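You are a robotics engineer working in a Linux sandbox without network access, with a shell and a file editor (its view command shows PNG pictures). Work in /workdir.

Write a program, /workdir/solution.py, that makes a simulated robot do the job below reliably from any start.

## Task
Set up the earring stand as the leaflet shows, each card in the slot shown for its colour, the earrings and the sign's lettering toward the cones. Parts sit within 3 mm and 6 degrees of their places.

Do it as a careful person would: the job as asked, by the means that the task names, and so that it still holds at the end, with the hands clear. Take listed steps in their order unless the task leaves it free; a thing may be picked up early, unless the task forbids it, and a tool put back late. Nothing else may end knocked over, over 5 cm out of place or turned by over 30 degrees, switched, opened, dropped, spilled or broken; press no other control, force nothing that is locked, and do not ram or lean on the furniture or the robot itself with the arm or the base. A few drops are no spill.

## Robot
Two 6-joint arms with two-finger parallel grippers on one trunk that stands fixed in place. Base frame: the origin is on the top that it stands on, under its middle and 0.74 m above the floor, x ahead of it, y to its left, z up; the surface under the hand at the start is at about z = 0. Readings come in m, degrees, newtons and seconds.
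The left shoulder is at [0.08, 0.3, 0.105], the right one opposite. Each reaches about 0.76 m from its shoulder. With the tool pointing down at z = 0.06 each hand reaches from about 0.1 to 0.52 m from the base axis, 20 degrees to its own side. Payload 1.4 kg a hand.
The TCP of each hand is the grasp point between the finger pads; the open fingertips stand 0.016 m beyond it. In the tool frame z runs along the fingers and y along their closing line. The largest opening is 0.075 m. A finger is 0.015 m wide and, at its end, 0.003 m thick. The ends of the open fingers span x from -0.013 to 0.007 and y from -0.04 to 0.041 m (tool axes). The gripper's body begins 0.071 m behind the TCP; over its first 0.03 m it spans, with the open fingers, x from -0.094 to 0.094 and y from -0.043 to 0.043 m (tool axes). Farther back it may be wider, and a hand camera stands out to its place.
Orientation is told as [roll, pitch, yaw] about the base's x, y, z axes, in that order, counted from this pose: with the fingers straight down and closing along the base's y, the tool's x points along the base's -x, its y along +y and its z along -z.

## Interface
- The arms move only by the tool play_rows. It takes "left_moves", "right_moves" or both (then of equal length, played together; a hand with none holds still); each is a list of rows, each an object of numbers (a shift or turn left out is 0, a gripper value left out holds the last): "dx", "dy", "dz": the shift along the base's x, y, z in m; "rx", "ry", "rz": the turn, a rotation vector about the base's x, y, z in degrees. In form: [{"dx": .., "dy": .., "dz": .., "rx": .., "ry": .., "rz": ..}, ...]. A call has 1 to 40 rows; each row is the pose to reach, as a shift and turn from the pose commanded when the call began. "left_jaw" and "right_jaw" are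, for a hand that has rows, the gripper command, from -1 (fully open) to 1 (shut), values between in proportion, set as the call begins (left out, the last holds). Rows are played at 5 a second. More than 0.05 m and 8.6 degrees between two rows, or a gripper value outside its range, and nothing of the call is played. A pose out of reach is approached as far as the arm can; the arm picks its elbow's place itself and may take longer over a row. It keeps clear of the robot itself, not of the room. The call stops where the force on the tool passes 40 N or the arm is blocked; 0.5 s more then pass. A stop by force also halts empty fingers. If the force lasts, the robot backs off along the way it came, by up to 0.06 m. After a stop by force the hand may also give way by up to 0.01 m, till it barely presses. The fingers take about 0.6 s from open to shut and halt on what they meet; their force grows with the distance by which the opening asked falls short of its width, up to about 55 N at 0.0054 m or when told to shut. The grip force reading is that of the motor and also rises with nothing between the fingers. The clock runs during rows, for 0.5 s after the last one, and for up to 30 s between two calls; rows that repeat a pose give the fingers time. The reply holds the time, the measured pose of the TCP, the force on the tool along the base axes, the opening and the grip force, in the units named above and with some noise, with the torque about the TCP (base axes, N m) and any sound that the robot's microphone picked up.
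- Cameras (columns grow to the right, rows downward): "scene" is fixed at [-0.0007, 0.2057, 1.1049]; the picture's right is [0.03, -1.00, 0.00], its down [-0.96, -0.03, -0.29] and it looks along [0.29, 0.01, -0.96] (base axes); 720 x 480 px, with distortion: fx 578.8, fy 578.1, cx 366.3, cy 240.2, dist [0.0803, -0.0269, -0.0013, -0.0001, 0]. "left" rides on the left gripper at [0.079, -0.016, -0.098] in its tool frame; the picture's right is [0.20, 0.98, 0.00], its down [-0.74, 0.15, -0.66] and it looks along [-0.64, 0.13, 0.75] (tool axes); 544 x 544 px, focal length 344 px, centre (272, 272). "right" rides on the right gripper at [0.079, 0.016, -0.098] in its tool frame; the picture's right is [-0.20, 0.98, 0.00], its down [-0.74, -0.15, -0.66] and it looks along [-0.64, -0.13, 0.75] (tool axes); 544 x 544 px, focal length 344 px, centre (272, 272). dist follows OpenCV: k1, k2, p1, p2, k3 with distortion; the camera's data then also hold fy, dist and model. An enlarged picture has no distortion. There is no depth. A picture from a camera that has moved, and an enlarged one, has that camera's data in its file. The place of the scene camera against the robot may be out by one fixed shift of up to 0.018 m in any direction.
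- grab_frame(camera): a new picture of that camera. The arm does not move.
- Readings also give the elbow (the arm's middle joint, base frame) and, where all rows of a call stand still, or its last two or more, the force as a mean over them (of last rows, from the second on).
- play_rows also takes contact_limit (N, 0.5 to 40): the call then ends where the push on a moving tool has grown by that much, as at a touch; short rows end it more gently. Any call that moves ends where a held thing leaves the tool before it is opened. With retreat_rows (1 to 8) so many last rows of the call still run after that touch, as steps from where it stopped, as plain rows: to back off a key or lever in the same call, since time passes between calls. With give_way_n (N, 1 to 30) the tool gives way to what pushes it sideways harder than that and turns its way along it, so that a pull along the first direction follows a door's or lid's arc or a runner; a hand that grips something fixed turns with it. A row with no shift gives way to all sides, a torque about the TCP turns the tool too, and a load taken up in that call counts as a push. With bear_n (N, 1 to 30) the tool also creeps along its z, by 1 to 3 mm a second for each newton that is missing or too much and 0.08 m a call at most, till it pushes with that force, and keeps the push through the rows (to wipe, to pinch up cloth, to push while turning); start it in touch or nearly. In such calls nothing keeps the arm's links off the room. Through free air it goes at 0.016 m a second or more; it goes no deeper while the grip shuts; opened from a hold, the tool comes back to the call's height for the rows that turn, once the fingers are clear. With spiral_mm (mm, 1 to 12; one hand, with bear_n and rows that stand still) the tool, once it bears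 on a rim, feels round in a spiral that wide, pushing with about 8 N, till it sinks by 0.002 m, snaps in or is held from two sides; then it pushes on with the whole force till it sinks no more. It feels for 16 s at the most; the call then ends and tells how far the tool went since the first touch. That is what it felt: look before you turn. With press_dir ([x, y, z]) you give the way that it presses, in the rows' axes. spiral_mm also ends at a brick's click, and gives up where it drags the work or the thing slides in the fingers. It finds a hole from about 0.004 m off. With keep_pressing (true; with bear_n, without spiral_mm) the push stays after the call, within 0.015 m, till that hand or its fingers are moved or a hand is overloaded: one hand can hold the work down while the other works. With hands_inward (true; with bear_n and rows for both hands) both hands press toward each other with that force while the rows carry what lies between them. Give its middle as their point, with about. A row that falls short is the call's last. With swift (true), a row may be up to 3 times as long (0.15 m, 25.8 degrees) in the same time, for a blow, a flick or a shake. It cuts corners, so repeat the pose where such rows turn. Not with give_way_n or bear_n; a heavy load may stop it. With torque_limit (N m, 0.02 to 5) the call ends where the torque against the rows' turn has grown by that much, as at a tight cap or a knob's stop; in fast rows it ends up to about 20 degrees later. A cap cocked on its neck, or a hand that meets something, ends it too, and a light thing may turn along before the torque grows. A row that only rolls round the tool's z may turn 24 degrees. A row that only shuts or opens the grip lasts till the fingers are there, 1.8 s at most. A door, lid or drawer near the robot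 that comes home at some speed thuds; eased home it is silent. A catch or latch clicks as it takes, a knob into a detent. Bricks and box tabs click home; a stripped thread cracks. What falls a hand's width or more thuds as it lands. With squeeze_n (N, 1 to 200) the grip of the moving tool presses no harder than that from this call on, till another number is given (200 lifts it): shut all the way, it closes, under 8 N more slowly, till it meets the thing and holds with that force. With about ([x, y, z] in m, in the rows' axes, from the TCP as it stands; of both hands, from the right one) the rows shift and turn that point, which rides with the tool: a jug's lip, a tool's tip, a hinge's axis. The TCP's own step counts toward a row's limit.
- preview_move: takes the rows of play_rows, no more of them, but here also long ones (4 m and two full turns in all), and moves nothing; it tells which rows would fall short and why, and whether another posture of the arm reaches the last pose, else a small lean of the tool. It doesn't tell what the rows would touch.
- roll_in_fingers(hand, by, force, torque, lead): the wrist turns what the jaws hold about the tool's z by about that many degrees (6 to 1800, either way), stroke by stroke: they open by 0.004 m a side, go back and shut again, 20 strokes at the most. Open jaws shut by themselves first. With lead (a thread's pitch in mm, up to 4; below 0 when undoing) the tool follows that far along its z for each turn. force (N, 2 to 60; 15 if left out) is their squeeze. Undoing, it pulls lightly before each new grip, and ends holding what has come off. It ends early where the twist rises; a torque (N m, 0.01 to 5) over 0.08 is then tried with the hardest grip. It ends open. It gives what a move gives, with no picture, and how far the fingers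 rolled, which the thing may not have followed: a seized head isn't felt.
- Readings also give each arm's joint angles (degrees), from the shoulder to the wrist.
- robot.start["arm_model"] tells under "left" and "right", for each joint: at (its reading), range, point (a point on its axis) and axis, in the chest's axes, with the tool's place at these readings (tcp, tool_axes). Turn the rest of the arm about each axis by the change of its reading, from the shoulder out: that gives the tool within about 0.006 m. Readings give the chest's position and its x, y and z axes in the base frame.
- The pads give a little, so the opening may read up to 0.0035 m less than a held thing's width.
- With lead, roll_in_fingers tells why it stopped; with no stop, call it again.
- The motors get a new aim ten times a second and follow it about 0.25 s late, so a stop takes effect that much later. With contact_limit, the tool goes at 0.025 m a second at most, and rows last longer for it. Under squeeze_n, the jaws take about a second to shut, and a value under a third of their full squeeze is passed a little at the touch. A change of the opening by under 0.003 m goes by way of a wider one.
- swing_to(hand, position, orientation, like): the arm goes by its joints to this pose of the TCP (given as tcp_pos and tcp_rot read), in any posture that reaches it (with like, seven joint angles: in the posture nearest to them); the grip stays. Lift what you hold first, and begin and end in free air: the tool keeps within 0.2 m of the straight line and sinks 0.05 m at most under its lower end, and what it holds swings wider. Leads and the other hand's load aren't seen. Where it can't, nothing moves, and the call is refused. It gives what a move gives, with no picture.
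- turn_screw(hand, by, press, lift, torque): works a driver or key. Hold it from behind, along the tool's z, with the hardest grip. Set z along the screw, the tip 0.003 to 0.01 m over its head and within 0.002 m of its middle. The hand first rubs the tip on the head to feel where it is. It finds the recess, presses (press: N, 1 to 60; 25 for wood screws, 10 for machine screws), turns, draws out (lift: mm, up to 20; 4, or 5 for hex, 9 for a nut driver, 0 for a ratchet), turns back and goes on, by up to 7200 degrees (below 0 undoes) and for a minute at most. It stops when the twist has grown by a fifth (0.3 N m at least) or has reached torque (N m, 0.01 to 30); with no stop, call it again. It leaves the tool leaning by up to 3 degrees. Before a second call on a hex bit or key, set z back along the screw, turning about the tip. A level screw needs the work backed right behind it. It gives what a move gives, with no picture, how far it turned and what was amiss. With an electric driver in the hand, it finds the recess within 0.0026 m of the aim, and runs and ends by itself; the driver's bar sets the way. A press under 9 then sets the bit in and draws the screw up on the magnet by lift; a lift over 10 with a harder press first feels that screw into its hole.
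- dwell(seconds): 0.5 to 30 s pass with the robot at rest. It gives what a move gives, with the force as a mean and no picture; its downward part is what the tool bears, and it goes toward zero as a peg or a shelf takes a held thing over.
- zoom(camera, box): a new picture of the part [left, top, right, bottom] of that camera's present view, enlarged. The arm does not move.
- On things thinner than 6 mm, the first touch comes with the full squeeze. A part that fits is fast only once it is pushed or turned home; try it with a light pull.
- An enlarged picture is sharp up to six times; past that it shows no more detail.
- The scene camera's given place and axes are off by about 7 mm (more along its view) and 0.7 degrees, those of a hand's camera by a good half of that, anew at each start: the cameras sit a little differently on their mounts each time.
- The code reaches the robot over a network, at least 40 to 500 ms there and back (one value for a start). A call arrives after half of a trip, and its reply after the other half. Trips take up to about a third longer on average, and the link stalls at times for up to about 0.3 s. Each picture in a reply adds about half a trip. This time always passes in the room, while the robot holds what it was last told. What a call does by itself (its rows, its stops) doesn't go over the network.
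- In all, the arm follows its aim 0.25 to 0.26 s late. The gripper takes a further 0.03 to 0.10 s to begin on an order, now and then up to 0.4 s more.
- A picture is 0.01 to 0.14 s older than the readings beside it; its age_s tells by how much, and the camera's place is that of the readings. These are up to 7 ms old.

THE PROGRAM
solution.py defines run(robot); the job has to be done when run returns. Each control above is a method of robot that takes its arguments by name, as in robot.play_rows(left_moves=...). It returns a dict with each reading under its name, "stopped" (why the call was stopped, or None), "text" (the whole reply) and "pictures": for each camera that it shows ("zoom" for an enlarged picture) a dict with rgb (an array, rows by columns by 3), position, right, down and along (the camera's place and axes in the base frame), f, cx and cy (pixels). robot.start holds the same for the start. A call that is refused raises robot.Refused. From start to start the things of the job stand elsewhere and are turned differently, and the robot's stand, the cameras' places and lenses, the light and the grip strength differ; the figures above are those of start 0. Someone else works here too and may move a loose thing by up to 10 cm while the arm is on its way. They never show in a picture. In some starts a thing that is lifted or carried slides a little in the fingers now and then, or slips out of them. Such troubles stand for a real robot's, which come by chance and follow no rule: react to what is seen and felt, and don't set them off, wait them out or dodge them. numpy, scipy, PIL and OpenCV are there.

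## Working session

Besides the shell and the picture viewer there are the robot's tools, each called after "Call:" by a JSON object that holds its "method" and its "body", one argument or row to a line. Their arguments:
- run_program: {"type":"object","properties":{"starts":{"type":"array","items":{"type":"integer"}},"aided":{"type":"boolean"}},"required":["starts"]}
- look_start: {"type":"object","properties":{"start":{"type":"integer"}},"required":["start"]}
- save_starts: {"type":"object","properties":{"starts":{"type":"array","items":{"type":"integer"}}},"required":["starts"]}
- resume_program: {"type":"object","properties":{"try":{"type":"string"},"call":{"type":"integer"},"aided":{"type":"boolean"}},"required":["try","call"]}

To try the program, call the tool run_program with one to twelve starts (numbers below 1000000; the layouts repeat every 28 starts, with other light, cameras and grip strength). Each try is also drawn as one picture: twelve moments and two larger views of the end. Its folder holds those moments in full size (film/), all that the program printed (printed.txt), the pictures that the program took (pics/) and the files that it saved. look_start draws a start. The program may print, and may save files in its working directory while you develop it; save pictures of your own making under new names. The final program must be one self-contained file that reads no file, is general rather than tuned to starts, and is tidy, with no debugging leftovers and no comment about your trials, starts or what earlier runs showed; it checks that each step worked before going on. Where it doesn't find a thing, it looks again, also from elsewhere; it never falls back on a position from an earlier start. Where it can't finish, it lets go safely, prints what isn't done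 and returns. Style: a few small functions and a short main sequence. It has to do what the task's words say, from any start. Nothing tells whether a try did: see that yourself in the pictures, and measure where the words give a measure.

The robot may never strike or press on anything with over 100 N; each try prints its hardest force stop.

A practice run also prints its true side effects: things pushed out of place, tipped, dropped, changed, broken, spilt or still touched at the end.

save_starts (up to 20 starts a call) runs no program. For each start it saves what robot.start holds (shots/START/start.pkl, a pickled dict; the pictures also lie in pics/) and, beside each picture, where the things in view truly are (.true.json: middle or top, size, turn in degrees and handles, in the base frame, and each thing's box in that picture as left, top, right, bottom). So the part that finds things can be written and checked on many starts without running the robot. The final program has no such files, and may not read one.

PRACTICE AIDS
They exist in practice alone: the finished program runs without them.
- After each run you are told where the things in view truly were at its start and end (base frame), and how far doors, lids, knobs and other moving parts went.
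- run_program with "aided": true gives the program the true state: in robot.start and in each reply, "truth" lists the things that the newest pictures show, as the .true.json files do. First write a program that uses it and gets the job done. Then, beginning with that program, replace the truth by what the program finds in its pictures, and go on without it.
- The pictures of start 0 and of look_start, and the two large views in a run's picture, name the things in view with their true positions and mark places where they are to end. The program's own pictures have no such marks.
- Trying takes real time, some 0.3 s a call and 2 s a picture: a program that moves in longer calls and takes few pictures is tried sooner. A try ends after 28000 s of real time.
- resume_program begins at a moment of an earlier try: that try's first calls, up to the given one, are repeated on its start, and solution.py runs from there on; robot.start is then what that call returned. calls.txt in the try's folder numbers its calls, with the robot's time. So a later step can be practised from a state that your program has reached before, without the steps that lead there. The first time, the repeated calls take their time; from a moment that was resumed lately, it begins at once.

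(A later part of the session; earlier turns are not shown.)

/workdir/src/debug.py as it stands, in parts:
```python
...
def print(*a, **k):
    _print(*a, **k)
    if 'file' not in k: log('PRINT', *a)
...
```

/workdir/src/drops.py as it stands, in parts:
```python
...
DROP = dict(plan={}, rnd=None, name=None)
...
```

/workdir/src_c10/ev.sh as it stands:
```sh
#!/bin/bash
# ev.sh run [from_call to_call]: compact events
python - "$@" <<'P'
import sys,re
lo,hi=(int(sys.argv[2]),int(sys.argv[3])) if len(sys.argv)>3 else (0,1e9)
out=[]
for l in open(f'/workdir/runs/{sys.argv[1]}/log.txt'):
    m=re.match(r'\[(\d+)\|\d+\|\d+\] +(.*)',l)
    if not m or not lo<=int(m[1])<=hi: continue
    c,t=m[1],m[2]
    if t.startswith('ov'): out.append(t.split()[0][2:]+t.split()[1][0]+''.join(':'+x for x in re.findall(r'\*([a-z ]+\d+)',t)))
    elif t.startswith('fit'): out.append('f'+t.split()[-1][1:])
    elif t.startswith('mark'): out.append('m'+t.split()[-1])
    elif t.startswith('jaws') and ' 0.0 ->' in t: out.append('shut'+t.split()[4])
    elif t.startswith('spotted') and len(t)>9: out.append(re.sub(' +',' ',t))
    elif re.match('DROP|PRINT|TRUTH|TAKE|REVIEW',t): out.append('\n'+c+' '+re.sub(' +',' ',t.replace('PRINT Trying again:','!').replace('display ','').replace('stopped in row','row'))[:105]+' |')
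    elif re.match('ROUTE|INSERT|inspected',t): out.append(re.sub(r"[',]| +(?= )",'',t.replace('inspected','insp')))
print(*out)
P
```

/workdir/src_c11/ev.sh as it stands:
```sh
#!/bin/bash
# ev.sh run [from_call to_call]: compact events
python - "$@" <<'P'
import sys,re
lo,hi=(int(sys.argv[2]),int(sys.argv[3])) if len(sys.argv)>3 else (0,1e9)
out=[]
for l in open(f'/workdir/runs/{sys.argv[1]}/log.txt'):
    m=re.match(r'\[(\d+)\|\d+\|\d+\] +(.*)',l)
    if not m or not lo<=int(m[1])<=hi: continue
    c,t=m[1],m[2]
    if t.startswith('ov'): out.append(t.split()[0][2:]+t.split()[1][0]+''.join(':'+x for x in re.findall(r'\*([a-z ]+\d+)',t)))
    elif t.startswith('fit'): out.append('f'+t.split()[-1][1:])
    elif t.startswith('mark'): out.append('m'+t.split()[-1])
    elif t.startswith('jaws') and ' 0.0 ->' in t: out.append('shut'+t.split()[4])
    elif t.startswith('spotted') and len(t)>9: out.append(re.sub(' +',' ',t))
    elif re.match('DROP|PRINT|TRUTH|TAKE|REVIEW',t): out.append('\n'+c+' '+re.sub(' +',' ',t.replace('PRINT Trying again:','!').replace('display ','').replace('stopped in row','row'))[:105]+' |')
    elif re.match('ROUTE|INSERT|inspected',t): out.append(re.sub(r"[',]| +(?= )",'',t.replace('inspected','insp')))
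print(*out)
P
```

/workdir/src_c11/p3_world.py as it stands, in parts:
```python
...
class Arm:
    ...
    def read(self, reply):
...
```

Call:
{"method": "run_program", "body": {
  "starts": [216,217,218,220,222,224,227,230,233,235,240,243],
  "aided": true
}}

```text
start 216: the program ran to its end; ended at 1541 s after 722 calls; force stops 0; side effects: none; picture: runs/027_start216/film.png
truly, at the start (base frame, m): slate plinth middle [0.339, 0.293, 0.018], turned -179.0 degrees; stepped side middle [0.447, 0.63, 0.112], turned 0.0 degrees; slotted rail middle [0.284, 0.54, 0.022], turned -88.0 degrees; ring cone middle [0.127, -0.117, 0.027], turned 152.0 degrees; stepped side middle [0.447, 0.486, 0.112], turned 0.0 degrees; slotted rail middle [0.134, 0.487, 0.013], turned 96.0 degrees; ring cone middle [0.429, 0.164, 0.027], turned 61.0 degrees; red display card middle [0.408, -0.088, 0.044], turned -90.0 degrees; white display card middle [0.328, -0.144, 0.044], turned -90.0 degrees; green display card middle [0.408, 0.024, 0.044], turned -90.0 degrees; pink display card middle [0.328, -0.032, 0.044], turned -90.0 degrees; yellow display card middle [0.328, -0.088, 0.044], turned -90.0 degrees; blue display card middle [0.408, -0.144, 0.044], turned -90.0 degrees; orange display card middle [0.328, 0.024, 0.044], turned -90.0 degrees; black display card middle [0.408, -0.032, 0.044], turned -90.0 degrees; earring sign middle [0.377, 0.555, 0.033], turned -90.0 degrees
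truly, at the end (base frame, m): slate plinth middle [0.339, 0.293, 0.018], turned -179.0 degrees; stepped side middle [0.219, 0.267, 0.107], turned -179.0 degrees; slotted rail middle [0.34, 0.26, 0.11], turned -179.0 degrees; ring cone middle [0.281, 0.358, 0.049], turned -104.0 degrees; stepped side middle [0.459, 0.273, 0.107], turned -179.0 degrees; slotted rail middle [0.339, 0.308, 0.06], turned 1.0 degrees; ring cone middle [0.394, 0.36, 0.049], turned -36.0 degrees; red display card middle [0.422, 0.316, 0.093], turned -179.0 degrees; white display card middle [0.367, 0.314, 0.093], turned -179.0 degrees; green display card middle [0.311, 0.313, 0.093], turned -179.0 degrees; pink display card middle [0.255, 0.311, 0.093], turned -179.0 degrees; yellow display card middle [0.423, 0.267, 0.143], turned -179.0 degrees; blue display card middle [0.367, 0.265, 0.143], turned -179.0 degrees; orange display card middle [0.311, 0.265, 0.143], turned -179.0 degrees; black display card middle [0.256, 0.264, 0.143], turned -179.0 degrees; earring sign middle [0.34, 0.222, 0.203], turned -179.0 degrees
Trying again: the side isn't where it was
Trying again: test drop
Trying again: the goal is out of reach
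Trying again: the goal is out of reach
Trying again: test drop
Trying again: the black card isn't where it was
The stand is set up.

start 217: the program ran to its end; ended at 3160 s after 1256 calls; force stops 0; side effects: none; picture: runs/027_start217/film.png
truly, at the start (base frame, m): slate plinth middle [0.247, 0.05, 0.018], turned 21.0 degrees; stepped side middle [0.447, 0.43, 0.112], turned 0.0 degrees; slotted rail middle [0.309, 0.355, 0.022], turned -90.0 degrees; ring cone middle [0.29, -0.205, 0.036], turned 134.0 degrees; stepped side middle [0.447, 0.286, 0.112], turned 0.0 degrees; slotted rail middle [0.211, 0.426, 0.022], turned -75.0 degrees; ring cone middle [0.273, -0.276, 0.036], turned -77.0 degrees; red display card middle [0.408, -0.288, 0.044], turned -90.0 degrees; white display card middle [0.328, -0.344, 0.044], turned -90.0 degrees; green display card middle [0.408, -0.176, 0.044], turned -90.0 degrees; pink display card middle [0.328, -0.232, 0.044], turned -90.0 degrees; yellow display card middle [0.328, -0.288, 0.044], turned -90.0 degrees; blue display card middle [0.408, -0.344, 0.044], turned -90.0 degrees; orange display card middle [0.328, -0.176, 0.044], turned -90.0 degrees; black display card middle [0.408, -0.232, 0.044], turned -90.0 degrees; earring sign middle [0.377, 0.355, 0.033], turned -90.0 degrees
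truly, at the end (base frame, m): slate plinth middle [0.247, 0.05, 0.018], turned 21.0 degrees; stepped side middle [0.126, 0.029, 0.107], turned 21.0 degrees; slotted rail middle [0.252, 0.036, 0.06], turned -159.0 degrees; ring cone middle [0.322, 0.008, 0.049], turned -42.0 degrees; stepped side middle [0.351, 0.114, 0.107], turned 21.0 degrees; slotted rail middle [0.235, 0.08, 0.11], turned 21.0 degrees; ring cone middle [0.218, -0.032, 0.049], turned -174.0 degrees; red display card middle [0.176, 0.001, 0.093], turned 21.0 degrees; white display card middle [0.227, 0.021, 0.093], turned 21.0 degrees; green display card middle [0.28, 0.041, 0.093], turned 21.0 degrees; pink display card middle [0.332, 0.061, 0.093], turned 21.0 degrees; yellow display card middle [0.158, 0.046, 0.143], turned 21.0 degrees; blue display card middle [0.215, 0.066, 0.147], turned 21.0 degrees; orange display card middle [0.263, 0.086, 0.143], turned 21.0 degrees; black display card middle [0.315, 0.106, 0.143], turned 21.0 degrees; earring sign middle [0.207, 0.423, 0.011], turned 61.0 degrees
Trying again: test drop
Trying again: the goal is blocked
Trying again: test drop
Trying again: no way to its place was found for the yellow card
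Trying again: no way to its place was found for the yellow card
Trying again: the right arm was stopped: stopped in row 25 (right hand): the held thing left the tool; the commanded pose is now the measured one
Trying again: the red card isn't where it was
Trying again: test drop
Trying again: test drop
Trying again: the goal is blocked
Trying again: test drop
Trying again: the goal is blocked
Trying again: the sign isn't where it was
Trying again: the sign isn't where it was
Trying again: the sign isn't where it was
Trying again: the sign didn't go in
Trying again: the sign didn't go in
SKIPPED sign
Trying again: the right arm was stopped: stopped in row 7 (right hand): the held thing left the tool; the commanded pose is now the measured one
Trying again: the cone isn't where it was
Checking again: the blue card doesn't sit in its place
Not done: sign, blue card

start 218: the program ran to its end; ended at 1245 s after 675 calls; force stops 0; side effects: none; picture: runs/027_start218/film.png
truly, at the start (base frame, m): slate plinth middle [0.236, -0.057, 0.018], turned 84.0 degrees; stepped side middle [0.45, 0.333, 0.112], turned -3.0 degrees; slotted rail middle [0.318, 0.371, 0.022], turned -108.0 degrees; ring cone middle [0.408, -0.048, 0.027], turned 56.0 degrees; stepped side middle [0.442, 0.189, 0.112], turned -3.0 degrees; slotted rail middle [0.186, 0.303, 0.019], turned 75.0 degrees; ring cone middle [0.142, -0.451, 0.027], turned 37.0 degrees; red display card middle [0.408, -0.388, 0.044], turned -90.0 degrees; white display card middle [0.328, -0.444, 0.044], turned -90.0 degrees; green display card middle [0.408, -0.276, 0.044], turned -90.0 degrees; pink display card middle [0.328, -0.332, 0.044], turned -90.0 degrees; yellow display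 card middle [0.328, -0.388, 0.044], turned -90.0 degrees; blue display card middle [0.408, -0.444, 0.044], turned -90.0 degrees; orange display card middle [0.328, -0.276, 0.044], turned -90.0 degrees; black display card middle [0.408, -0.332, 0.044], turned -90.0 degrees; earring sign middle [0.376, 0.261, 0.033], turned -93.0 degrees
truly, at the end (base frame, m): slate plinth middle [0.236, -0.057, 0.018], turned 84.0 degrees; stepped side middle [0.2, -0.173, 0.107], turned 84.0 degrees; slotted rail middle [0.251, -0.059, 0.06], turned 84.0 degrees; ring cone middle [0.308, -0.008, 0.049], turned 21.0 degrees; stepped side middle [0.226, 0.065, 0.107], turned 84.0 degrees; slotted rail middle [0.203, -0.053, 0.11], turned -96.0 degrees; ring cone middle [0.295, -0.119, 0.049], turned 170.0 degrees; red display card middle [0.247, -0.142, 0.093], turned 84.0 degrees; white display card middle [0.253, -0.087, 0.093], turned 84.0 degrees; green display card middle [0.259, -0.031, 0.093], turned 84.0 degrees; pink display card middle [0.265, 0.024, 0.093], turned 84.0 degrees; yellow display card middle [0.198, -0.137, 0.143], turned 84.0 degrees; blue display card middle [0.205, -0.081, 0.143], turned 84.0 degrees; orange display card middle [0.211, -0.025, 0.143], turned 84.0 degrees; black display card middle [0.218, 0.03, 0.143], turned 84.0 degrees; earring sign middle [0.166, -0.048, 0.203], turned 84.0 degrees
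Trying again: test drop
Trying again: test drop
Trying again: test drop
Trying again: test drop
The stand is set up.

start 220: the program ran to its end; ended at 1527 s after 729 calls; force stops 0; side effects: none; picture: runs/027_start220/film.png
truly, at the start (base frame, m): slate plinth middle [0.291, 0.247, 0.018], turned -91.0 degrees; stepped side middle [0.459, 0.641, 0.112], turned -1.0 degrees; slotted rail middle [0.063, 0.493, 0.013], turned 114.0 degrees; ring cone middle [0.225, -0.011, 0.036], turned 54.0 degrees; stepped side middle [0.456, 0.497, 0.112], turned -1.0 degrees; slotted rail middle [0.251, 0.571, 0.022], turned -91.0 degrees; ring cone middle [0.276, -0.026, 0.036], turned -110.0 degrees; red display card middle [0.417, -0.094, 0.044], turned -93.0 degrees; white display card middle [0.334, -0.146, 0.044], turned -93.0 degrees; green display card middle [0.423, 0.018, 0.044], turned -93.0 degrees; pink display card middle [0.34, -0.034, 0.044], turned -93.0 degrees; yellow display card middle [0.337, -0.09, 0.044], turned -93.0 degrees; blue display card middle [0.414, -0.15, 0.044], turned -93.0 degrees; orange display card middle [0.343, 0.022, 0.044], turned -93.0 degrees; black display card middle [0.42, -0.038, 0.044], turned -93.0 degrees; earring sign middle [0.387, 0.567, 0.033], turned -91.0 degrees
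truly, at the end (base frame, m): slate plinth middle [0.291, 0.247, 0.018], turned -91.0 degrees; stepped side middle [0.311, 0.126, 0.107], turned -91.0 degrees; slotted rail middle [0.275, 0.247, 0.06], turned 89.0 degrees; ring cone middle [0.226, 0.304, 0.049], turned -81.0 degrees; stepped side middle [0.316, 0.366, 0.107], turned -91.0 degrees; slotted rail middle [0.323, 0.246, 0.11], turned 89.0 degrees; ring cone middle [0.223, 0.192, 0.049], turned 156.0 degrees; red display card middle [0.272, 0.33, 0.093], turned -91.0 degrees; white display card middle [0.271, 0.275, 0.093], turned -91.0 degrees; green display card middle [0.27, 0.219, 0.093], turned -91.0 degrees; pink display card middle [0.268, 0.164, 0.093], turned -91.0 degrees; yellow display card middle [0.321, 0.331, 0.143], turned -91.0 degrees; blue display card middle [0.32, 0.275, 0.143], turned -91.0 degrees; orange display card middle [0.318, 0.219, 0.143], turned -91.0 degrees; black display card middle [0.316, 0.163, 0.143], turned -91.0 degrees; earring sign middle [0.362, 0.246, 0.203], turned -91.0 degrees
Trying again: test drop
Trying again: no way to its place was found for the red card
Trying again: no way to its place was found for the red card
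Trying again: no way to its place was found for the red card
Trying again: no way to its place was found for the red card
Trying again: no way to its place was found for the red card
Trying again: the goal is blocked
The stand is set up.

start 222: the program ran to its end; ended at 1610 s after 810 calls; force stops 0; side effects: none; picture: runs/027_start222/film.png
truly, at the start (base frame, m): slate plinth middle [0.262, 0.116, 0.018], turned -18.0 degrees; stepped side middle [0.447, 0.534, 0.112], turned 0.0 degrees; slotted rail middle [0.538, 0.547, 0.013], turned 86.0 degrees; ring cone middle [0.273, -0.161, 0.036], turned -127.0 degrees; stepped side middle [0.448, 0.39, 0.112], turned 0.0 degrees; slotted rail middle [0.28, 0.402, 0.022], turned -79.0 degrees; ring cone middle [0.284, -0.235, 0.036], turned 16.0 degrees; red display card middle [0.408, -0.188, 0.044], turned -90.0 degrees; white display card middle [0.328, -0.244, 0.044], turned -90.0 degrees; green display card middle [0.408, -0.076, 0.044], turned -90.0 degrees; pink display card middle [0.328, -0.132, 0.044], turned -90.0 degrees; yellow display card middle [0.328, -0.188, 0.044], turned -90.0 degrees; blue display card middle [0.408, -0.244, 0.044], turned -90.0 degrees; orange display card middle [0.328, -0.076, 0.044], turned -90.0 degrees; black display card middle [0.408, -0.132, 0.044], turned -90.0 degrees; earring sign middle [0.378, 0.459, 0.033], turned -90.0 degrees
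truly, at the end (base frame, m): slate plinth middle [0.262, 0.116, 0.018], turned -18.0 degrees; stepped side middle [0.155, 0.175, 0.107], turned -18.0 degrees; slotted rail middle [0.257, 0.101, 0.06], turned -18.0 degrees; ring cone middle [0.294, 0.036, 0.049], turned -164.0 degrees; stepped side middle [0.383, 0.1, 0.107], turned -18.0 degrees; slotted rail middle [0.272, 0.147, 0.11], turned 162.0 degrees; ring cone middle [0.188, 0.071, 0.049], turned -61.0 degrees; red display card middle [0.176, 0.122, 0.093], turned -18.0 degrees; white display card middle [0.228, 0.105, 0.093], turned -18.0 degrees; green display card middle [0.282, 0.088, 0.093], turned -18.0 degrees; pink display card middle [0.335, 0.07, 0.093], turned -18.0 degrees; yellow display card middle [0.19, 0.169, 0.143], turned -18.0 degrees; blue display card middle [0.244, 0.151, 0.143], turned -19.0 degrees; orange display card middle [0.297, 0.133, 0.143], turned -18.0 degrees; black display card middle [0.35, 0.116, 0.143], turned -18.0 degrees; earring sign middle [0.284, 0.183, 0.203], turned -18.0 degrees
Trying again: test drop
Trying again: test drop
Trying again: the right arm was stopped: stopped in row 8 (right hand): the held thing left the tool; the commanded pose is now the measured one
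Trying again: test drop
The stand is set up.

start 224: the program ran to its end; ended at 2180 s after 1055 calls; force stops 0; side effects: none; picture: runs/027_start224/film.png
truly, at the start (base frame, m): slate plinth middle [0.305, 0.239, 0.018], turned -94.0 degrees; stepped side middle [0.454, 0.626, 0.112], turned 0.0 degrees; slotted rail middle [0.116, 0.53, 0.013], turned -80.0 degrees; ring cone middle [0.363, -0.127, 0.036], turned -8.0 degrees; stepped side middle [0.455, 0.482, 0.112], turned 0.0 degrees; slotted rail middle [0.308, 0.551, 0.022], turned 110.0 degrees; ring cone middle [0.409, -0.238, 0.027], turned -119.0 degrees; red display card middle [0.408, -0.088, 0.044], turned -90.0 degrees; white display card middle [0.328, -0.144, 0.044], turned -90.0 degrees; green display card middle [0.408, 0.024, 0.044], turned -90.0 degrees; pink display card middle [0.328, -0.032, 0.044], turned -90.0 degrees; yellow display card middle [0.328, -0.088, 0.044], turned -90.0 degrees; blue display card middle [0.408, -0.144, 0.044], turned -90.0 degrees; orange display card middle [0.328, 0.024, 0.044], turned -90.0 degrees; black display card middle [0.408, -0.032, 0.044], turned -90.0 degrees; earring sign middle [0.385, 0.551, 0.033], turned -90.0 degrees
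truly, at the end (base frame, m): slate plinth middle [0.305, 0.239, 0.018], turned -94.0 degrees; stepped side middle [0.319, 0.118, 0.107], turned -95.0 degrees; slotted rail middle [0.29, 0.24, 0.06], turned -94.0 degrees; ring cone middle [0.236, 0.189, 0.049], turned 12.0 degrees; stepped side middle [0.337, 0.358, 0.107], turned -94.0 degrees; slotted rail middle [0.338, 0.237, 0.11], turned 86.0 degrees; ring cone middle [0.244, 0.301, 0.049], turned -127.0 degrees; red display card middle [0.352, 0.166, 0.025], turned -63.0 degrees; white display card middle [0.287, 0.269, 0.093], turned -94.0 degrees; green display card middle [0.282, 0.213, 0.093], turned -94.0 degrees; pink display card middle [0.279, 0.157, 0.093], turned -94.0 degrees; yellow display card middle [0.339, 0.32, 0.143], turned -94.0 degrees; blue display card middle [0.334, 0.265, 0.143], turned -94.0 degrees; orange display card middle [0.33, 0.209, 0.143], turned -94.0 degrees; black display card middle [0.326, 0.154, 0.143], turned -94.0 degrees; earring sign middle [0.376, 0.234, 0.203], turned -95.0 degrees
Trying again: test drop
Trying again: no way to its place was found for the red card
Trying again: the red card can't be reached
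Trying again: the red card can't be reached
Trying again: the red card can't be reached
Trying again: the red card can't be reached
Trying again: the red card can't be reached
Trying again: the red card can't be reached
Trying again: the red card can't be reached
SKIPPED red card
Trying again: test drop
Trying again: no way to its place was found for the sign
Trying again: no way to its place was found for the sign
Trying again: no way to its place was found for the sign
Trying again: the sign didn't go in
Trying again: the sign didn't go in
Trying again: the sign didn't go in
Trying again: the left arm was stopped: out of reach
Not done: red card

start 227: the program ran to its end; ended at 1348 s after 715 calls; force stops 0; side effects: none; picture: runs/027_start227/film.png
truly, at the start (base frame, m): slate plinth middle [0.338, 0.247, 0.018], turned 12.0 degrees; stepped side middle [0.45, 0.62, 0.112], turned 0.0 degrees; slotted rail middle [0.327, 0.574, 0.022], turned -93.0 degrees; ring cone middle [0.277, -0.271, 0.011], turned -79.0 degrees; stepped side middle [0.45, 0.476, 0.112], turned 0.0 degrees; slotted rail middle [0.159, 0.469, 0.019], turned -3.0 degrees; ring cone middle [0.393, -0.218, 0.027], turned -144.0 degrees; red display card middle [0.408, -0.088, 0.044], turned -90.0 degrees; white display card middle [0.328, -0.144, 0.044], turned -90.0 degrees; green display card middle [0.408, 0.024, 0.044], turned -90.0 degrees; pink display card middle [0.328, -0.032, 0.044], turned -90.0 degrees; yellow display card middle [0.328, -0.088, 0.044], turned -90.0 degrees; blue display card middle [0.408, -0.144, 0.044], turned -90.0 degrees; orange display card middle [0.328, 0.024, 0.044], turned -90.0 degrees; black display card middle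 [0.408, -0.032, 0.044], turned -90.0 degrees; earring sign middle [0.38, 0.545, 0.033], turned -90.0 degrees
truly, at the end (base frame, m): slate plinth middle [0.338, 0.247, 0.018], turned 12.0 degrees; stepped side middle [0.451, 0.294, 0.107], turned 12.0 degrees; slotted rail middle [0.331, 0.279, 0.11], turned -168.0 degrees; ring cone middle [0.407, 0.194, 0.049], turned 143.0 degrees; stepped side middle [0.216, 0.244, 0.107], turned 12.0 degrees; slotted rail middle [0.342, 0.232, 0.06], turned 12.0 degrees; ring cone middle [0.297, 0.171, 0.049], turned -90.0 degrees; red display card middle [0.261, 0.209, 0.093], turned 12.0 degrees; white display card middle [0.316, 0.221, 0.093], turned 12.0 degrees; green display card middle [0.37, 0.232, 0.093], turned 12.0 degrees; pink display card middle [0.424, 0.244, 0.093], turned 12.0 degrees; yellow display card middle [0.251, 0.256, 0.143], turned 12.0 degrees; blue display card middle [0.305, 0.267, 0.143], turned 12.0 degrees; orange display card middle [0.36, 0.28, 0.143], turned 12.0 degrees; black display card middle [0.415, 0.291, 0.143], turned 12.0 degrees; earring sign middle [0.323, 0.316, 0.203], turned 12.0 degrees
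Trying again: the rail doesn't sit in its place
Trying again: test drop
Trying again: test drop
Trying again: test drop
Trying again: the cone isn't where it was
The stand is set up.

start 230: the program ran to its end; ended at 443 s after 137 calls; force stops 0; side effects: none; picture: runs/027_start230/film.png
truly, at the start (base frame, m): slate plinth middle [0.239, 0.047, 0.018], turned -175.0 degrees; stepped side middle [0.447, 0.43, 0.112], turned 0.0 degrees; slotted rail middle [0.309, 0.355, 0.022], turned -90.0 degrees; ring cone middle [0.456, -0.339, 0.036], turned 25.0 degrees; stepped side middle [0.447, 0.286, 0.112], turned 0.0 degrees; slotted rail middle [0.241, 0.355, 0.022], turned -90.0 degrees; ring cone middle [0.577, -0.22, 0.027], turned -103.0 degrees; red display card middle [0.408, -0.288, 0.044], turned -90.0 degrees; white display card middle [0.328, -0.344, 0.044], turned -90.0 degrees; green display card middle [0.408, -0.176, 0.044], turned -90.0 degrees; pink display card middle [0.328, -0.232, 0.044], turned -90.0 degrees; yellow display card middle [0.328, -0.288, 0.044], turned -90.0 degrees; blue display card middle [0.408, -0.344, 0.044], turned -90.0 degrees; orange display card middle [0.328, -0.176, 0.044], turned -90.0 degrees; black display card middle [0.408, -0.232, 0.044], turned -90.0 degrees; earring sign middle [0.377, 0.355, 0.033], turned -90.0 degrees
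truly, at the end (base frame, m): slate plinth middle [0.239, 0.047, 0.018], turned -175.0 degrees; stepped side middle [0.447, 0.43, 0.112], turned 0.0 degrees; slotted rail middle [0.309, 0.355, 0.022], turned -90.0 degrees; ring cone middle [0.456, -0.339, 0.036], turned 25.0 degrees; stepped side middle [0.43, 0.135, 0.103], turned -98.0 degrees; slotted rail middle [0.241, 0.355, 0.022], turned -90.0 degrees; ring cone middle [0.577, -0.22, 0.027], turned -103.0 degrees; red display card middle [0.408, -0.288, 0.044], turned -90.0 degrees; white display card middle [0.328, -0.344, 0.044], turned -90.0 degrees; green display card middle [0.408, -0.176, 0.044], turned -90.0 degrees; pink display card middle [0.328, -0.232, 0.044], turned -90.0 degrees; yellow display card middle [0.328, -0.288, 0.044], turned -90.0 degrees; blue display card middle [0.408, -0.344, 0.044], turned -90.0 degrees; orange display card middle [0.328, -0.176, 0.044], turned -90.0 degrees; black display card middle [0.408, -0.232, 0.044], turned -90.0 degrees; earring sign middle [0.377, 0.355, 0.033], turned -90.0 degrees
Trying again: test drop
Trying again: NotFound('not found: side')
SKIPPED side
Giving up: structure
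Not done: side, side, rail, rail, cone, cone, sign, yellow card, blue card, orange card, black card, red card, white card, green card, pink card

start 233: the program ran to its end; ended at 1039 s after 547 calls; force stops 0; side effects: none; picture: runs/027_start233/film.png
truly, at the start (base frame, m): slate plinth middle [0.294, 0.043, 0.018], turned -92.0 degrees; stepped side middle [0.447, 0.43, 0.112], turned 0.0 degrees; slotted rail middle [0.309, 0.355, 0.022], turned -90.0 degrees; ring cone middle [0.155, -0.084, 0.027], turned 11.0 degrees; stepped side middle [0.447, 0.286, 0.112], turned 0.0 degrees; slotted rail middle [0.192, 0.347, 0.019], turned 79.0 degrees; ring cone middle [0.461, -0.146, 0.036], turned 123.0 degrees; red display card middle [0.408, -0.288, 0.044], turned -90.0 degrees; white display card middle [0.328, -0.344, 0.044], turned -90.0 degrees; green display card middle [0.408, -0.176, 0.044], turned -90.0 degrees; pink display card middle [0.328, -0.232, 0.044], turned -90.0 degrees; yellow display card middle [0.328, -0.288, 0.044], turned -90.0 degrees; blue display card middle [0.408, -0.344, 0.044], turned -90.0 degrees; orange display card middle [0.328, -0.176, 0.044], turned -90.0 degrees; black display card middle [0.408, -0.232, 0.044], turned -90.0 degrees; earring sign middle [0.377, 0.355, 0.033], turned -90.0 degrees
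truly, at the end (base frame, m): slate plinth middle [0.294, 0.043, 0.018], turned -92.0 degrees; stepped side middle [0.322, 0.162, 0.107], turned -92.0 degrees; slotted rail middle [0.326, 0.042, 0.11], turned -92.0 degrees; ring cone middle [0.226, -0.01, 0.049], turned -21.0 degrees; stepped side middle [0.312, -0.078, 0.107], turned -92.0 degrees; slotted rail middle [0.278, 0.044, 0.06], turned -92.0 degrees; ring cone middle [0.231, 0.102, 0.049], turned -10.0 degrees; red display card middle [0.277, 0.128, 0.093], turned -92.0 degrees; white display card middle [0.275, 0.072, 0.093], turned -92.0 degrees; green display card middle [0.272, 0.016, 0.093], turned -92.0 degrees; pink display card middle [0.271, -0.04, 0.093], turned -92.0 degrees; yellow display card middle [0.324, 0.126, 0.143], turned -92.0 degrees; blue display card middle [0.322, 0.071, 0.143], turned -92.0 degrees; orange display card middle [0.32, 0.014, 0.143], turned -92.0 degrees; black display card middle [0.318, -0.042, 0.143], turned -92.0 degrees; earring sign middle [0.365, 0.04, 0.203], turned -92.0 degrees
Trying again: the goal is out of reach
Trying again: test drop
The stand is set up.

start 235: the program ran to its end; ended at 1521 s after 816 calls; force stops 0; side effects: none; picture: runs/027_start235/film.png
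truly, at the start (base frame, m): slate plinth middle [0.29, 0.198, 0.018], turned -162.0 degrees; stepped side middle [0.412, 0.57, 0.112], turned -3.0 degrees; slotted rail middle [0.294, 0.615, 0.022], turned -95.0 degrees; ring cone middle [0.287, -0.284, 0.027], turned 88.0 degrees; stepped side middle [0.404, 0.427, 0.112], turned -3.0 degrees; slotted rail middle [0.046, 0.517, 0.013], turned -104.0 degrees; ring cone middle [0.173, 0.0, 0.036], turned 70.0 degrees; red display card middle [0.358, -0.138, 0.044], turned -90.0 degrees; white display card middle [0.278, -0.194, 0.044], turned -90.0 degrees; green display card middle [0.358, -0.026, 0.044], turned -90.0 degrees; pink display card middle [0.278, -0.082, 0.044], turned -90.0 degrees; yellow display card middle [0.278, -0.138, 0.044], turned -90.0 degrees; blue display card middle [0.358, -0.194, 0.044], turned -90.0 degrees; orange display card middle [0.278, -0.026, 0.044], turned -90.0 degrees; black display card middle [0.358, -0.082, 0.044], turned -90.0 degrees; earring sign middle [0.338, 0.499, 0.033], turned -93.0 degrees
truly, at the end (base frame, m): slate plinth middle [0.29, 0.198, 0.018], turned -162.0 degrees; stepped side middle [0.182, 0.139, 0.107], turned -162.0 degrees; slotted rail middle [0.299, 0.167, 0.11], turned -162.0 degrees; ring cone middle [0.322, 0.278, 0.049], turned 174.0 degrees; stepped side middle [0.411, 0.213, 0.107], turned -162.0 degrees; slotted rail middle [0.285, 0.212, 0.06], turned -162.0 degrees; ring cone middle [0.217, 0.244, 0.049], turned -165.0 degrees; red display card middle [0.363, 0.243, 0.093], turned -162.0 degrees; white display card middle [0.31, 0.226, 0.093], turned -162.0 degrees; green display card middle [0.258, 0.205, 0.093], turned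 -162.0 degrees; pink display card middle [0.204, 0.191, 0.093], turned -162.0 degrees; yellow display card middle [0.377, 0.197, 0.143], turned -162.0 degrees; blue display card middle [0.324, 0.179, 0.143], turned -162.0 degrees; orange display card middle [0.271, 0.163, 0.143], turned -162.0 degrees; black display card middle [0.218, 0.146, 0.143], turned -162.0 degrees; earring sign middle [0.311, 0.13, 0.203], turned -162.0 degrees
Trying again: test drop
Trying again: test drop
Trying again: test drop
Trying again: no place to look from was found
Trying again: test drop
The stand is set up.

start 240: the program ran to its end; ended at 759 s after 306 calls; force stops 0; side effects: none; picture: runs/027_start240/film.png
truly, at the start (base frame, m): slate plinth middle [0.251, -0.079, 0.018], turned 20.0 degrees; stepped side middle [0.44, 0.339, 0.112], turned 1.0 degrees; slotted rail middle [0.303, 0.262, 0.022], turned -89.0 degrees; ring cone middle [0.154, -0.435, 0.027], turned -100.0 degrees; stepped side middle [0.442, 0.195, 0.112], turned 1.0 degrees; slotted rail middle [0.216, 0.298, 0.022], turned -73.0 degrees; ring cone middle [0.543, -0.421, 0.027], turned -124.0 degrees; red display card middle [0.408, -0.388, 0.044], turned -90.0 degrees; white display card middle [0.328, -0.444, 0.044], turned -90.0 degrees; green display card middle [0.408, -0.276, 0.044], turned -90.0 degrees; pink display card middle [0.328, -0.332, 0.044], turned -90.0 degrees; yellow display card middle [0.328, -0.388, 0.044], turned -90.0 degrees; blue display card middle [0.408, -0.444, 0.044], turned -90.0 degrees; orange display card middle [0.328, -0.276, 0.044], turned -90.0 degrees; black display card middle [0.408, -0.332, 0.044], turned -90.0 degrees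; earring sign middle [0.371, 0.263, 0.033], turned -89.0 degrees
truly, at the end (base frame, m): slate plinth middle [0.251, -0.079, 0.018], turned 20.0 degrees; stepped side middle [0.357, -0.017, 0.107], turned 20.0 degrees; slotted rail middle [0.303, 0.262, 0.022], turned -89.0 degrees; ring cone middle [0.154, -0.435, 0.027], turned -100.0 degrees; stepped side middle [0.053, -0.13, 0.016], turned -160.0 degrees; slotted rail middle [0.216, 0.298, 0.022], turned -73.0 degrees; ring cone middle [0.543, -0.421, 0.027], turned -124.0 degrees; red display card middle [0.408, -0.388, 0.044], turned -90.0 degrees; white display card middle [0.328, -0.444, 0.044], turned -90.0 degrees; green display card middle [0.408, -0.276, 0.044], turned -90.0 degrees; pink display card middle [0.328, -0.332, 0.044], turned -90.0 degrees; yellow display card middle [0.328, -0.388, 0.044], turned -90.0 degrees; blue display card middle [0.408, -0.444, 0.044], turned -90.0 degrees; orange display card middle [0.328, -0.276, 0.044], turned -90.0 degrees; black display card middle [0.408, -0.332, 0.044], turned -90.0 degrees; earring sign middle [0.371, 0.263, 0.033], turned -89.0 degrees
Trying again: test drop
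Trying again: the goal is blocked
Trying again: the goal is blocked
Trying again: no way to its place was found for the side
Trying again: ValueError('matmul: Input operand 1 does not have enough dimensions (has 0, gufunc core with signature (n?,k),(k,m?)->(n?,m?) requires 1)')
Trying again: no way to its place was found for the side
Trying again: ValueError('matmul: Input operand 1 does not have enough dimensions (has 0, gufunc core with signature (n?,k),(k,m?)->(n?,m?) requires 1)')
Trying again: no way to its place was found for the side
Trying again: ValueError('matmul: Input operand 1 does not have enough dimensions (has 0, gufunc core with signature (n?,k),(k,m?)->(n?,m?) requires 1)')
Trying again: no way to its place was found for the side
Trying again: ValueError('matmul: Input operand 1 does not have enough dimensions (has 0, gufunc core with signature (n?,k),(k,m?)->(n?,m?) requires 1)')
Trying again: no way to its place was found for the side
Trying again: ValueError('matmul: Input operand 1 does not have enough dimensions (has 0, gufunc core with signature (n?,k),(k,m?)->(n?,m?) requires 1)')
Trying again: no way to its place was found for the side
Trying again: ValueError('matmul: Input operand 1 does not have enough dimensions (has 0, gufunc core with signature (n?,k),(k,m?)->(n?,m?) requires 1)')
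Trying again: no way to its place was found for the side
Trying again: ValueError('matmul: Input operand 1 does not have enough dimensions (has 0, gufunc core with signature (n?,k),(k,m?)->(n?,m?) requires 1)')
Trying again: no way to its place was found for the side
Trying again: ValueError('matmul: Input operand 1 does not have enough dimensions (has 0, gufunc core with signature (n?,k),(k,m?)->(n?,m?) requires 1)')
SKIPPED side
Giving up: structure
Not done: side, rail, rail, cone, cone, sign, yellow card, blue card, orange card, black card, red card, white card, green card, pink card

start 243: the program ran to its end; ended at 2141 s after 1033 calls; force stops 0; side effects: none; picture: runs/027_start243/film.png
truly, at the start (base frame, m): slate plinth middle [0.304, 0.24, 0.018], turned -90.0 degrees; stepped side middle [0.447, 0.63, 0.112], turned 0.0 degrees; slotted rail middle [0.309, 0.555, 0.022], turned -90.0 degrees; ring cone middle [0.462, -0.139, 0.036], turned 97.0 degrees; stepped side middle [0.447, 0.486, 0.112], turned 0.0 degrees; slotted rail middle [0.151, 0.471, 0.019], turned 32.0 degrees; ring cone middle [0.168, 0.123, 0.027], turned -53.0 degrees; red display card middle [0.408, -0.088, 0.044], turned -90.0 degrees; white display card middle [0.328, -0.144, 0.044], turned -90.0 degrees; green display card middle [0.408, 0.024, 0.044], turned -90.0 degrees; pink display card middle [0.328, -0.032, 0.044], turned -90.0 degrees; yellow display card middle [0.328, -0.088, 0.044], turned -90.0 degrees; blue display card middle [0.408, -0.144, 0.044], turned -90.0 degrees; orange display card middle [0.328, 0.024, 0.044], turned -90.0 degrees; black display card middle [0.408, -0.032, 0.044], turned -90.0 degrees; earring sign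 middle [0.377, 0.555, 0.033], turned -90.0 degrees
truly, at the end (base frame, m): slate plinth middle [0.304, 0.24, 0.018], turned -90.0 degrees; stepped side middle [0.326, 0.12, 0.107], turned -90.0 degrees; slotted rail middle [0.336, 0.24, 0.11], turned -90.0 degrees; ring cone middle [0.362, 0.134, 0.033], turned -80.0 degrees; stepped side middle [0.327, 0.36, 0.107], turned -90.0 degrees; slotted rail middle [0.288, 0.24, 0.06], turned -90.0 degrees; ring cone middle [0.238, 0.185, 0.049], turned -128.0 degrees; red display card middle [0.284, 0.325, 0.093], turned -90.0 degrees; white display card middle [0.283, 0.268, 0.093], turned -90.0 degrees; green display card middle [0.283, 0.212, 0.093], turned -90.0 degrees; pink display card middle [0.284, 0.156, 0.093], turned -90.0 degrees; yellow display card middle [0.331, 0.324, 0.143], turned -90.0 degrees; blue display card middle [0.331, 0.268, 0.143], turned -90.0 degrees; orange display card middle [0.331, 0.212, 0.143], turned -90.0 degrees; black display card middle [0.331, 0.155, 0.143], turned -90.0 degrees; earring sign middle [0.148, 0.598, 0.002], turned -78.0 degrees
Trying again: a move was refused: row 18 steps farther than a row can; nothing moved
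Trying again: test drop
Trying again: test drop
Trying again: test drop
Trying again: no way to its place was found for the white card
Trying again: no way to its place was found for the white card
Trying again: no way to its place was found for the white card
Trying again: no way to its place was found for the white card
Trying again: test drop
Trying again: the sign isn't where it was
Trying again: no way to its place was found for the sign
Trying again: no way to its place was found for the sign
Trying again: no way to its place was found for the sign
Trying again: no way to its place was found for the sign
Trying again: no way to its place was found for the sign
Trying again: no way to its place was found for the sign
SKIPPED sign
Trying again: test drop
Trying again: test drop
Trying again: NotFound('not found: cone')
SKIPPED cone
Not done: cone, sign
```

```bash
cd /workdir/runs; python - <<'E'
import json,glob
for f in sorted(glob.glob('027*/end.json')):
    T=json.load(open(f)); L=open(f[:-8]+'log.txt').read(); print(f[9:12], L.count('STRAIGHTEN'), ' '.join('%s:%s'%(t['name'].split()[0 if 'card' in t['name'] else 1][:3],t['tilt']) for t in T if t['tilt'] or 'card' in t['name']))
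E
grep -c "^.*DROP" 027*/log.txt | tr '\n' ' '; grep -h -A1 "PRINT.*\(out of reach\|refused\|no place\)" 027*/log.txt | grep RECOVER | cut -c1-200; cd ../src; sed -n '/^def plan_route/,$p' p5_plan.py; grep -n "FAULTS =" p*.py
```

```text
216 2 red:2 whi:2 gre:2 pin:1 yel:2 blu:0 ora:3 bla:4
217 10 red:2 whi:2 gre:1 pin:1 yel:1 blu:16 ora:1 bla:1 sig:85
218 4 red:1 whi:2 gre:1 pin:2 yel:0 blu:1 ora:1 bla:3
220 4 red:1 whi:3 gre:1 pin:4 yel:0 blu:0 ora:1 bla:4
222 6 red:2 whi:2 gre:2 pin:1 yel:0 blu:1 ora:1 bla:1
224 15 red:101 whi:3 gre:2 pin:0 yel:2 blu:4 ora:3 bla:2
227 0 red:3 whi:3 gre:3 pin:2 yel:3 blu:4 ora:2 bla:4
230 0 sid:4 red:4 whi:4 gre:4 pin:4 yel:4 blu:4 ora:4 bla:4
233 0 red:2 whi:1 gre:3 pin:0 yel:3 blu:3 ora:1 bla:3
235 10 red:3 whi:2 gre:5 pin:1 yel:1 blu:1 ora:3 bla:3
240 0 sid:98 red:4 whi:4 gre:4 pin:4 yel:4 blu:4 ora:4 bla:4
243 9 con:105 red:1 whi:2 gre:1 pin:1 yel:4 blu:3 ora:2 bla:3 sig:90
027_start216/log.txt:2 027_start217/log.txt:6 027_start218/log.txt:4 027_start220/log.txt:1 027_start222/log.txt:3 027_start224/log.txt:2 027_start227/log.txt:3 027_start230/log.txt:1 027_start233/log.txt:2 027_start235/log.txt:4 027_start240/log.txt:1 027_start243/log.txt:6 [360|975|75] RECOVER yellow card [('mount', 2211), ('hand_over', 1993), ('g', 2361), ('take', 1900), ('travel', 1476)]
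[368|1000|76] RECOVER yellow card [('mount', 2211), ('hand_over', 1993), ('g', 2361), ('take', 1900), ('travel', 1476)]
[889|2151|240] RECOVER cone [('g', 2361), ('insert', 2060), ('rub', 2043), ('drive', 2380), ('drive', 1440), ('play', 1428)]
[171|432|46] RECOVER yellow card [('mount', 2212), ('g', 2361), ('insert', 2051), ('travel', 1476)]
[476|1212|94] RECOVER green card [('mount', 2205), ('turn_right', 1980), ('look_at', 1619)]
[165|468|46] RECOVER rail [('travel', 1481), ('follow', 2469), ('follow', 1464), ('drive', 2380), ('drive', 1440), ('play', 1418)]
def plan_route(bench, part, seats):
    """The grips by which the part gets into a seat, or first to a spare one; that seat with the part's turn; the cost."""
    def verify(i, j):
        if min(i, j) < 2 or max(i, j) >= len(steps):
            return costs[i, j]
        meetings[i, j], extra = meeting(bench, part, steps[i][0], steps[i][1], steps[j][1])
        return costs[i, j] + extra - 1

    nodes, starts, ends, choices = zip(*[promising_grips(bench, arm, part, seats) for arm in bench.arms])
    steps = [None, None] + [(arm, pick(grip, i)) for arm, grip in zip(bench.arms, nodes) for i in range(len(grip.pose))]
    costs, hands = np.full((len(steps) + 8,) * 2, np.inf), np.split(np.arange(2, len(steps)), [len(starts[0])])
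    costs[0, np.concatenate(hands)], costs[np.concatenate(hands), 1] = np.concatenate(starts) + 0.01, np.concatenate(ends) + 0.01
    endings, meetings = {(i, 1): choice for i, choice in enumerate(sum(choices, []), 2)}, {}
    if (costs[0] + costs[:, 1]).min() > 8:
        passing = np.where(hands_gap(bench.arms[0], nodes[0], bench.arms[1], nodes[1], 4) > 0.008, 7.0, np.inf)
        costs[np.ix_(*hands)], costs[np.ix_(*hands[::-1])] = passing + nodes[1].cost, passing.T + nodes[0].cost
        for j, spare in enumerate(spare_seats(bench, part) if part.kind.stands else [], len(steps)):
            for arm, grip, k in zip(bench.arms, nodes, hands):
                costs[k, j], ways = seat_costs(bench, arm, part, grip, [spare])
                costs[j, k] = 7 + grip.cost + pose_costs(bench, arm, part, grip, bench.plinth.pose() @ spare.pose, part.kind.rise)
                endings.update({(i, j): way for i, way in zip(k, ways)})
    chain = lazy_route(costs, verify, 600)
    if not chain:
        return None, None, np.inf
    links = list(zip(chain, chain[1:]))
    last = [link in endings for link in links].index(True)
    return [Step(*steps[j], meetings.get((i, j))) for i, j in links[:last]], endings[links[last]], sum(costs[link] for link in links)
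p1_geometry.py:39:FAULTS = (Trouble, ValueError, IndexError)  # the last two: a fit or a plan had nothing to work on
```

```bash
cd /workdir/src; sed -n '/^def inspect/,/^def loosen/p' p8_find.py | head -120; ./ev.sh 027_start240 60 215 | cut -c1-330
```

```text
def inspect(bench, thing, needed=1):
    """Looks at a thing from several sides. Tells whether so many views in a row agree on where it is."""
    unlike, hits, misses = [], 0, 0
    for _ in range(2 + needed):
        before = thing.pose()
        match = observe(bench, close_view(bench, thing, unlike), thing).get(thing)
        if match and match > 0.7:
            hits = 1 + hits * (norm(off_by(before, thing.pose(), thing.shape.corners), axis=1).mean() < 0.004)
        elif match is not None:
            misses += 1 + (match < 0.4)
        if hits >= needed or misses >= 2:
            break
    return hits >= needed


def looks(bench, middle, spread, radius):
    """Views by the scene camera and by the hands' cameras, always of the likely places that have been seen least."""
    spots = box(np.linspace(0.04, 0.62, 16), np.linspace(-0.48, 0.66, 30), [0.025])
    needs = np.outer([1, 0.3], np.exp(-(((spots[:, :2] - middle[:2]) / spread) ** 2).sum(1) / 2) + 0.02)
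    near, unlike = cdist(spots, spots) < radius, []
    while True:
        by_hand, k = np.unravel_index(np.argmax(needs ** 2 @ near), needs.shape)
        odds = needs[by_hand] * near[k]
        area = rng.choice(spots, 100, p=odds / odds.sum())
        needs[by_hand, near[k]] *= 0.6
        try:
            for arm in bench.arms[:2 - 2 * by_hand]:
                park(bench, arm, area)
            toward = UP + rng.normal(size=3) * [1, 1, 0] * min(1, len(unlike) / 8)
            view = look_at(bench, area, 0.2 + radius / 2, toward / norm(toward), unlike) if by_hand else scene_view(bench, area.mean(0), radius)
        except Trouble as trouble:
            print("Looking elsewhere:", trouble)
            view = scene_view(bench, area.mean(0), radius)
        unlike.append(view.eye())
        shows = view.inside(view.project(apply(inv(view.camera.pose()), spots)), 30) & ~view.blocked(spots, 0.01) & near[k]
        shows &= ~hidden(bench, view.eye(), spots) | (distances(bench, spots) < 0)
        needs[:, shows] *= np.where(np.arange(2) == by_hand, 0.3, 0.7)[:, None]
        yield view


def loosen(bench):
25l:rail97 26s f.86 f.45 spotted cone [ 153.5 -435.8 26. ] yaw 95 up 1.00 27r:cone87 28s f.63 spotted cone [ 573.5 -420.3 26.5] yaw 149 up 1.00 29r:cone81:leaf100 f.86 spotted cone [ 541.2 -426. 25.8] yaw 25 up 1.00 30r:cone85 ROUTE side None inf ROUTE side [right] 1.8 
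71 TAKE side right at [ 0. -6. 78.] z [ 0. 0.9 -0.5] x [-0. -0.5 -0.9] | 31r:side93 shut5.4 32r:side97 INSERT side 
79 DROP side at [150.3 -89.5 153.2] 103 108 | shut0.1 
81 ! test drop | 33s:plin54 
87 TRUTH slate plinth [0.251, -0.079, 0.018] 20.0 0 [0.0, 0.036] | 34r:plin69 35r:plin52 insp plinth False [251.1 -79. 19.4] yaw 19 up 1.00 36s f.36 37s f.33 38l f.52 39s f.24 40s f.38 41s f.38 42s f.38 43l f.83 spotted plinth [252.1 -81.1 19.4] yaw 19 up 1.00 44r:plin62:leaf100 f.63 spotted plinth [252. -80.6 19.4] yaw 19 up 1.
107 PRINT LOOSEN | 45r:plin77 f.80 spotted plinth [249.4 -79.1 19.4] yaw 19 up 1.00 46r:plin66:leaf100 f.65 spotted plinth [248.6 -78.4 19.4] yaw 20 up 1.00 47l:plin66 f.47 48s f.30 49s f.38 50s f.28 51s f.42 52s f.32 53l f.42 54l f.78 spotted plinth [252.1 -80.8 19.3] yaw 19 up 1.00 
129 PRINT LOOSEN | 55l:plin61 f.39 56s f.43 57s f.41 58s f.37 59l f.95 spotted plinth [252.4 -82.7 19.4] yaw 20 up 1.00 60l:plin85 
142 TRUTH stepped side [0.44, 0.339, 0.112] 1.0 0 [0.011, 0.212] | 
142 TRUTH stepped side [0.048, -0.131, 0.016] -160.0 97 [0.0, 0.032] | 61r:side20 insp side False [130.5 -97.6 107. ] yaw 19 up 1.00 62s f.95 spotted side [ 45.1 -133.1 20.2] yaw -158 up -0.13 63r:side85 ROUTE side [left right] 12.5 ROUTE side None inf 
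150 TAKE side left at [ 0. -54. 26.] z [ 0. 0.7 -0.7] x [-0. -0.7 -0.7] | 64l:side98 shut5.2 
157 TRUTH stepped side [0.439, 0.339, 0.131] 1.0 0 [0.03, 0.231] | 65l:side96 
159 TAKE side right at [ 0. 48. 152.] z [ 0. 0.3 -1. ] x [-0. -1. -0.3] | 66r:side66 shut5.2 INSERT side 
169 TRUTH stepped side [0.121, -0.117, 0.151] 22.0 4 [0.047, 0.256] | 67r:side83 68s 
171 ! the goal is blocked | 69r:side81 70s:plin98 ROUTE side [right] 9.0 INSERT side 
178 TRUTH stepped side [0.161, -0.108, 0.138] 16.0 7 [0.038, 0.238] | 71r:side89 72s 
180 ! the goal is blocked | 73r:side91 74s:plin100 ROUTE side [right left right] 13.3 
187 TAKE side left at [ 0. 30. 78.] z [-0. -1. 0.3] x [ 0. -0.3 -1. ] | 75l:side79 shut5.4 
197 TAKE side right at [ 0. -6. 78.] z [ 0. 0.5 -0.9] x [0. 0.9 0.5] | 76r:side69 shut5.5 INSERT side 
206 TRUTH stepped side [0.352, -0.028, 0.163] 21.0 4 [0.062, 0.263] | 77r:side95 78s 
209 TRUTH stepped side [0.359, -0.022, 0.13] 19.0 5 [0.025, 0.235] | 79r:side98 
210 TRUTH stepped side [0.359, -0.022, 0.129] 19.0 5 [0.024, 0.234] | 80s
```

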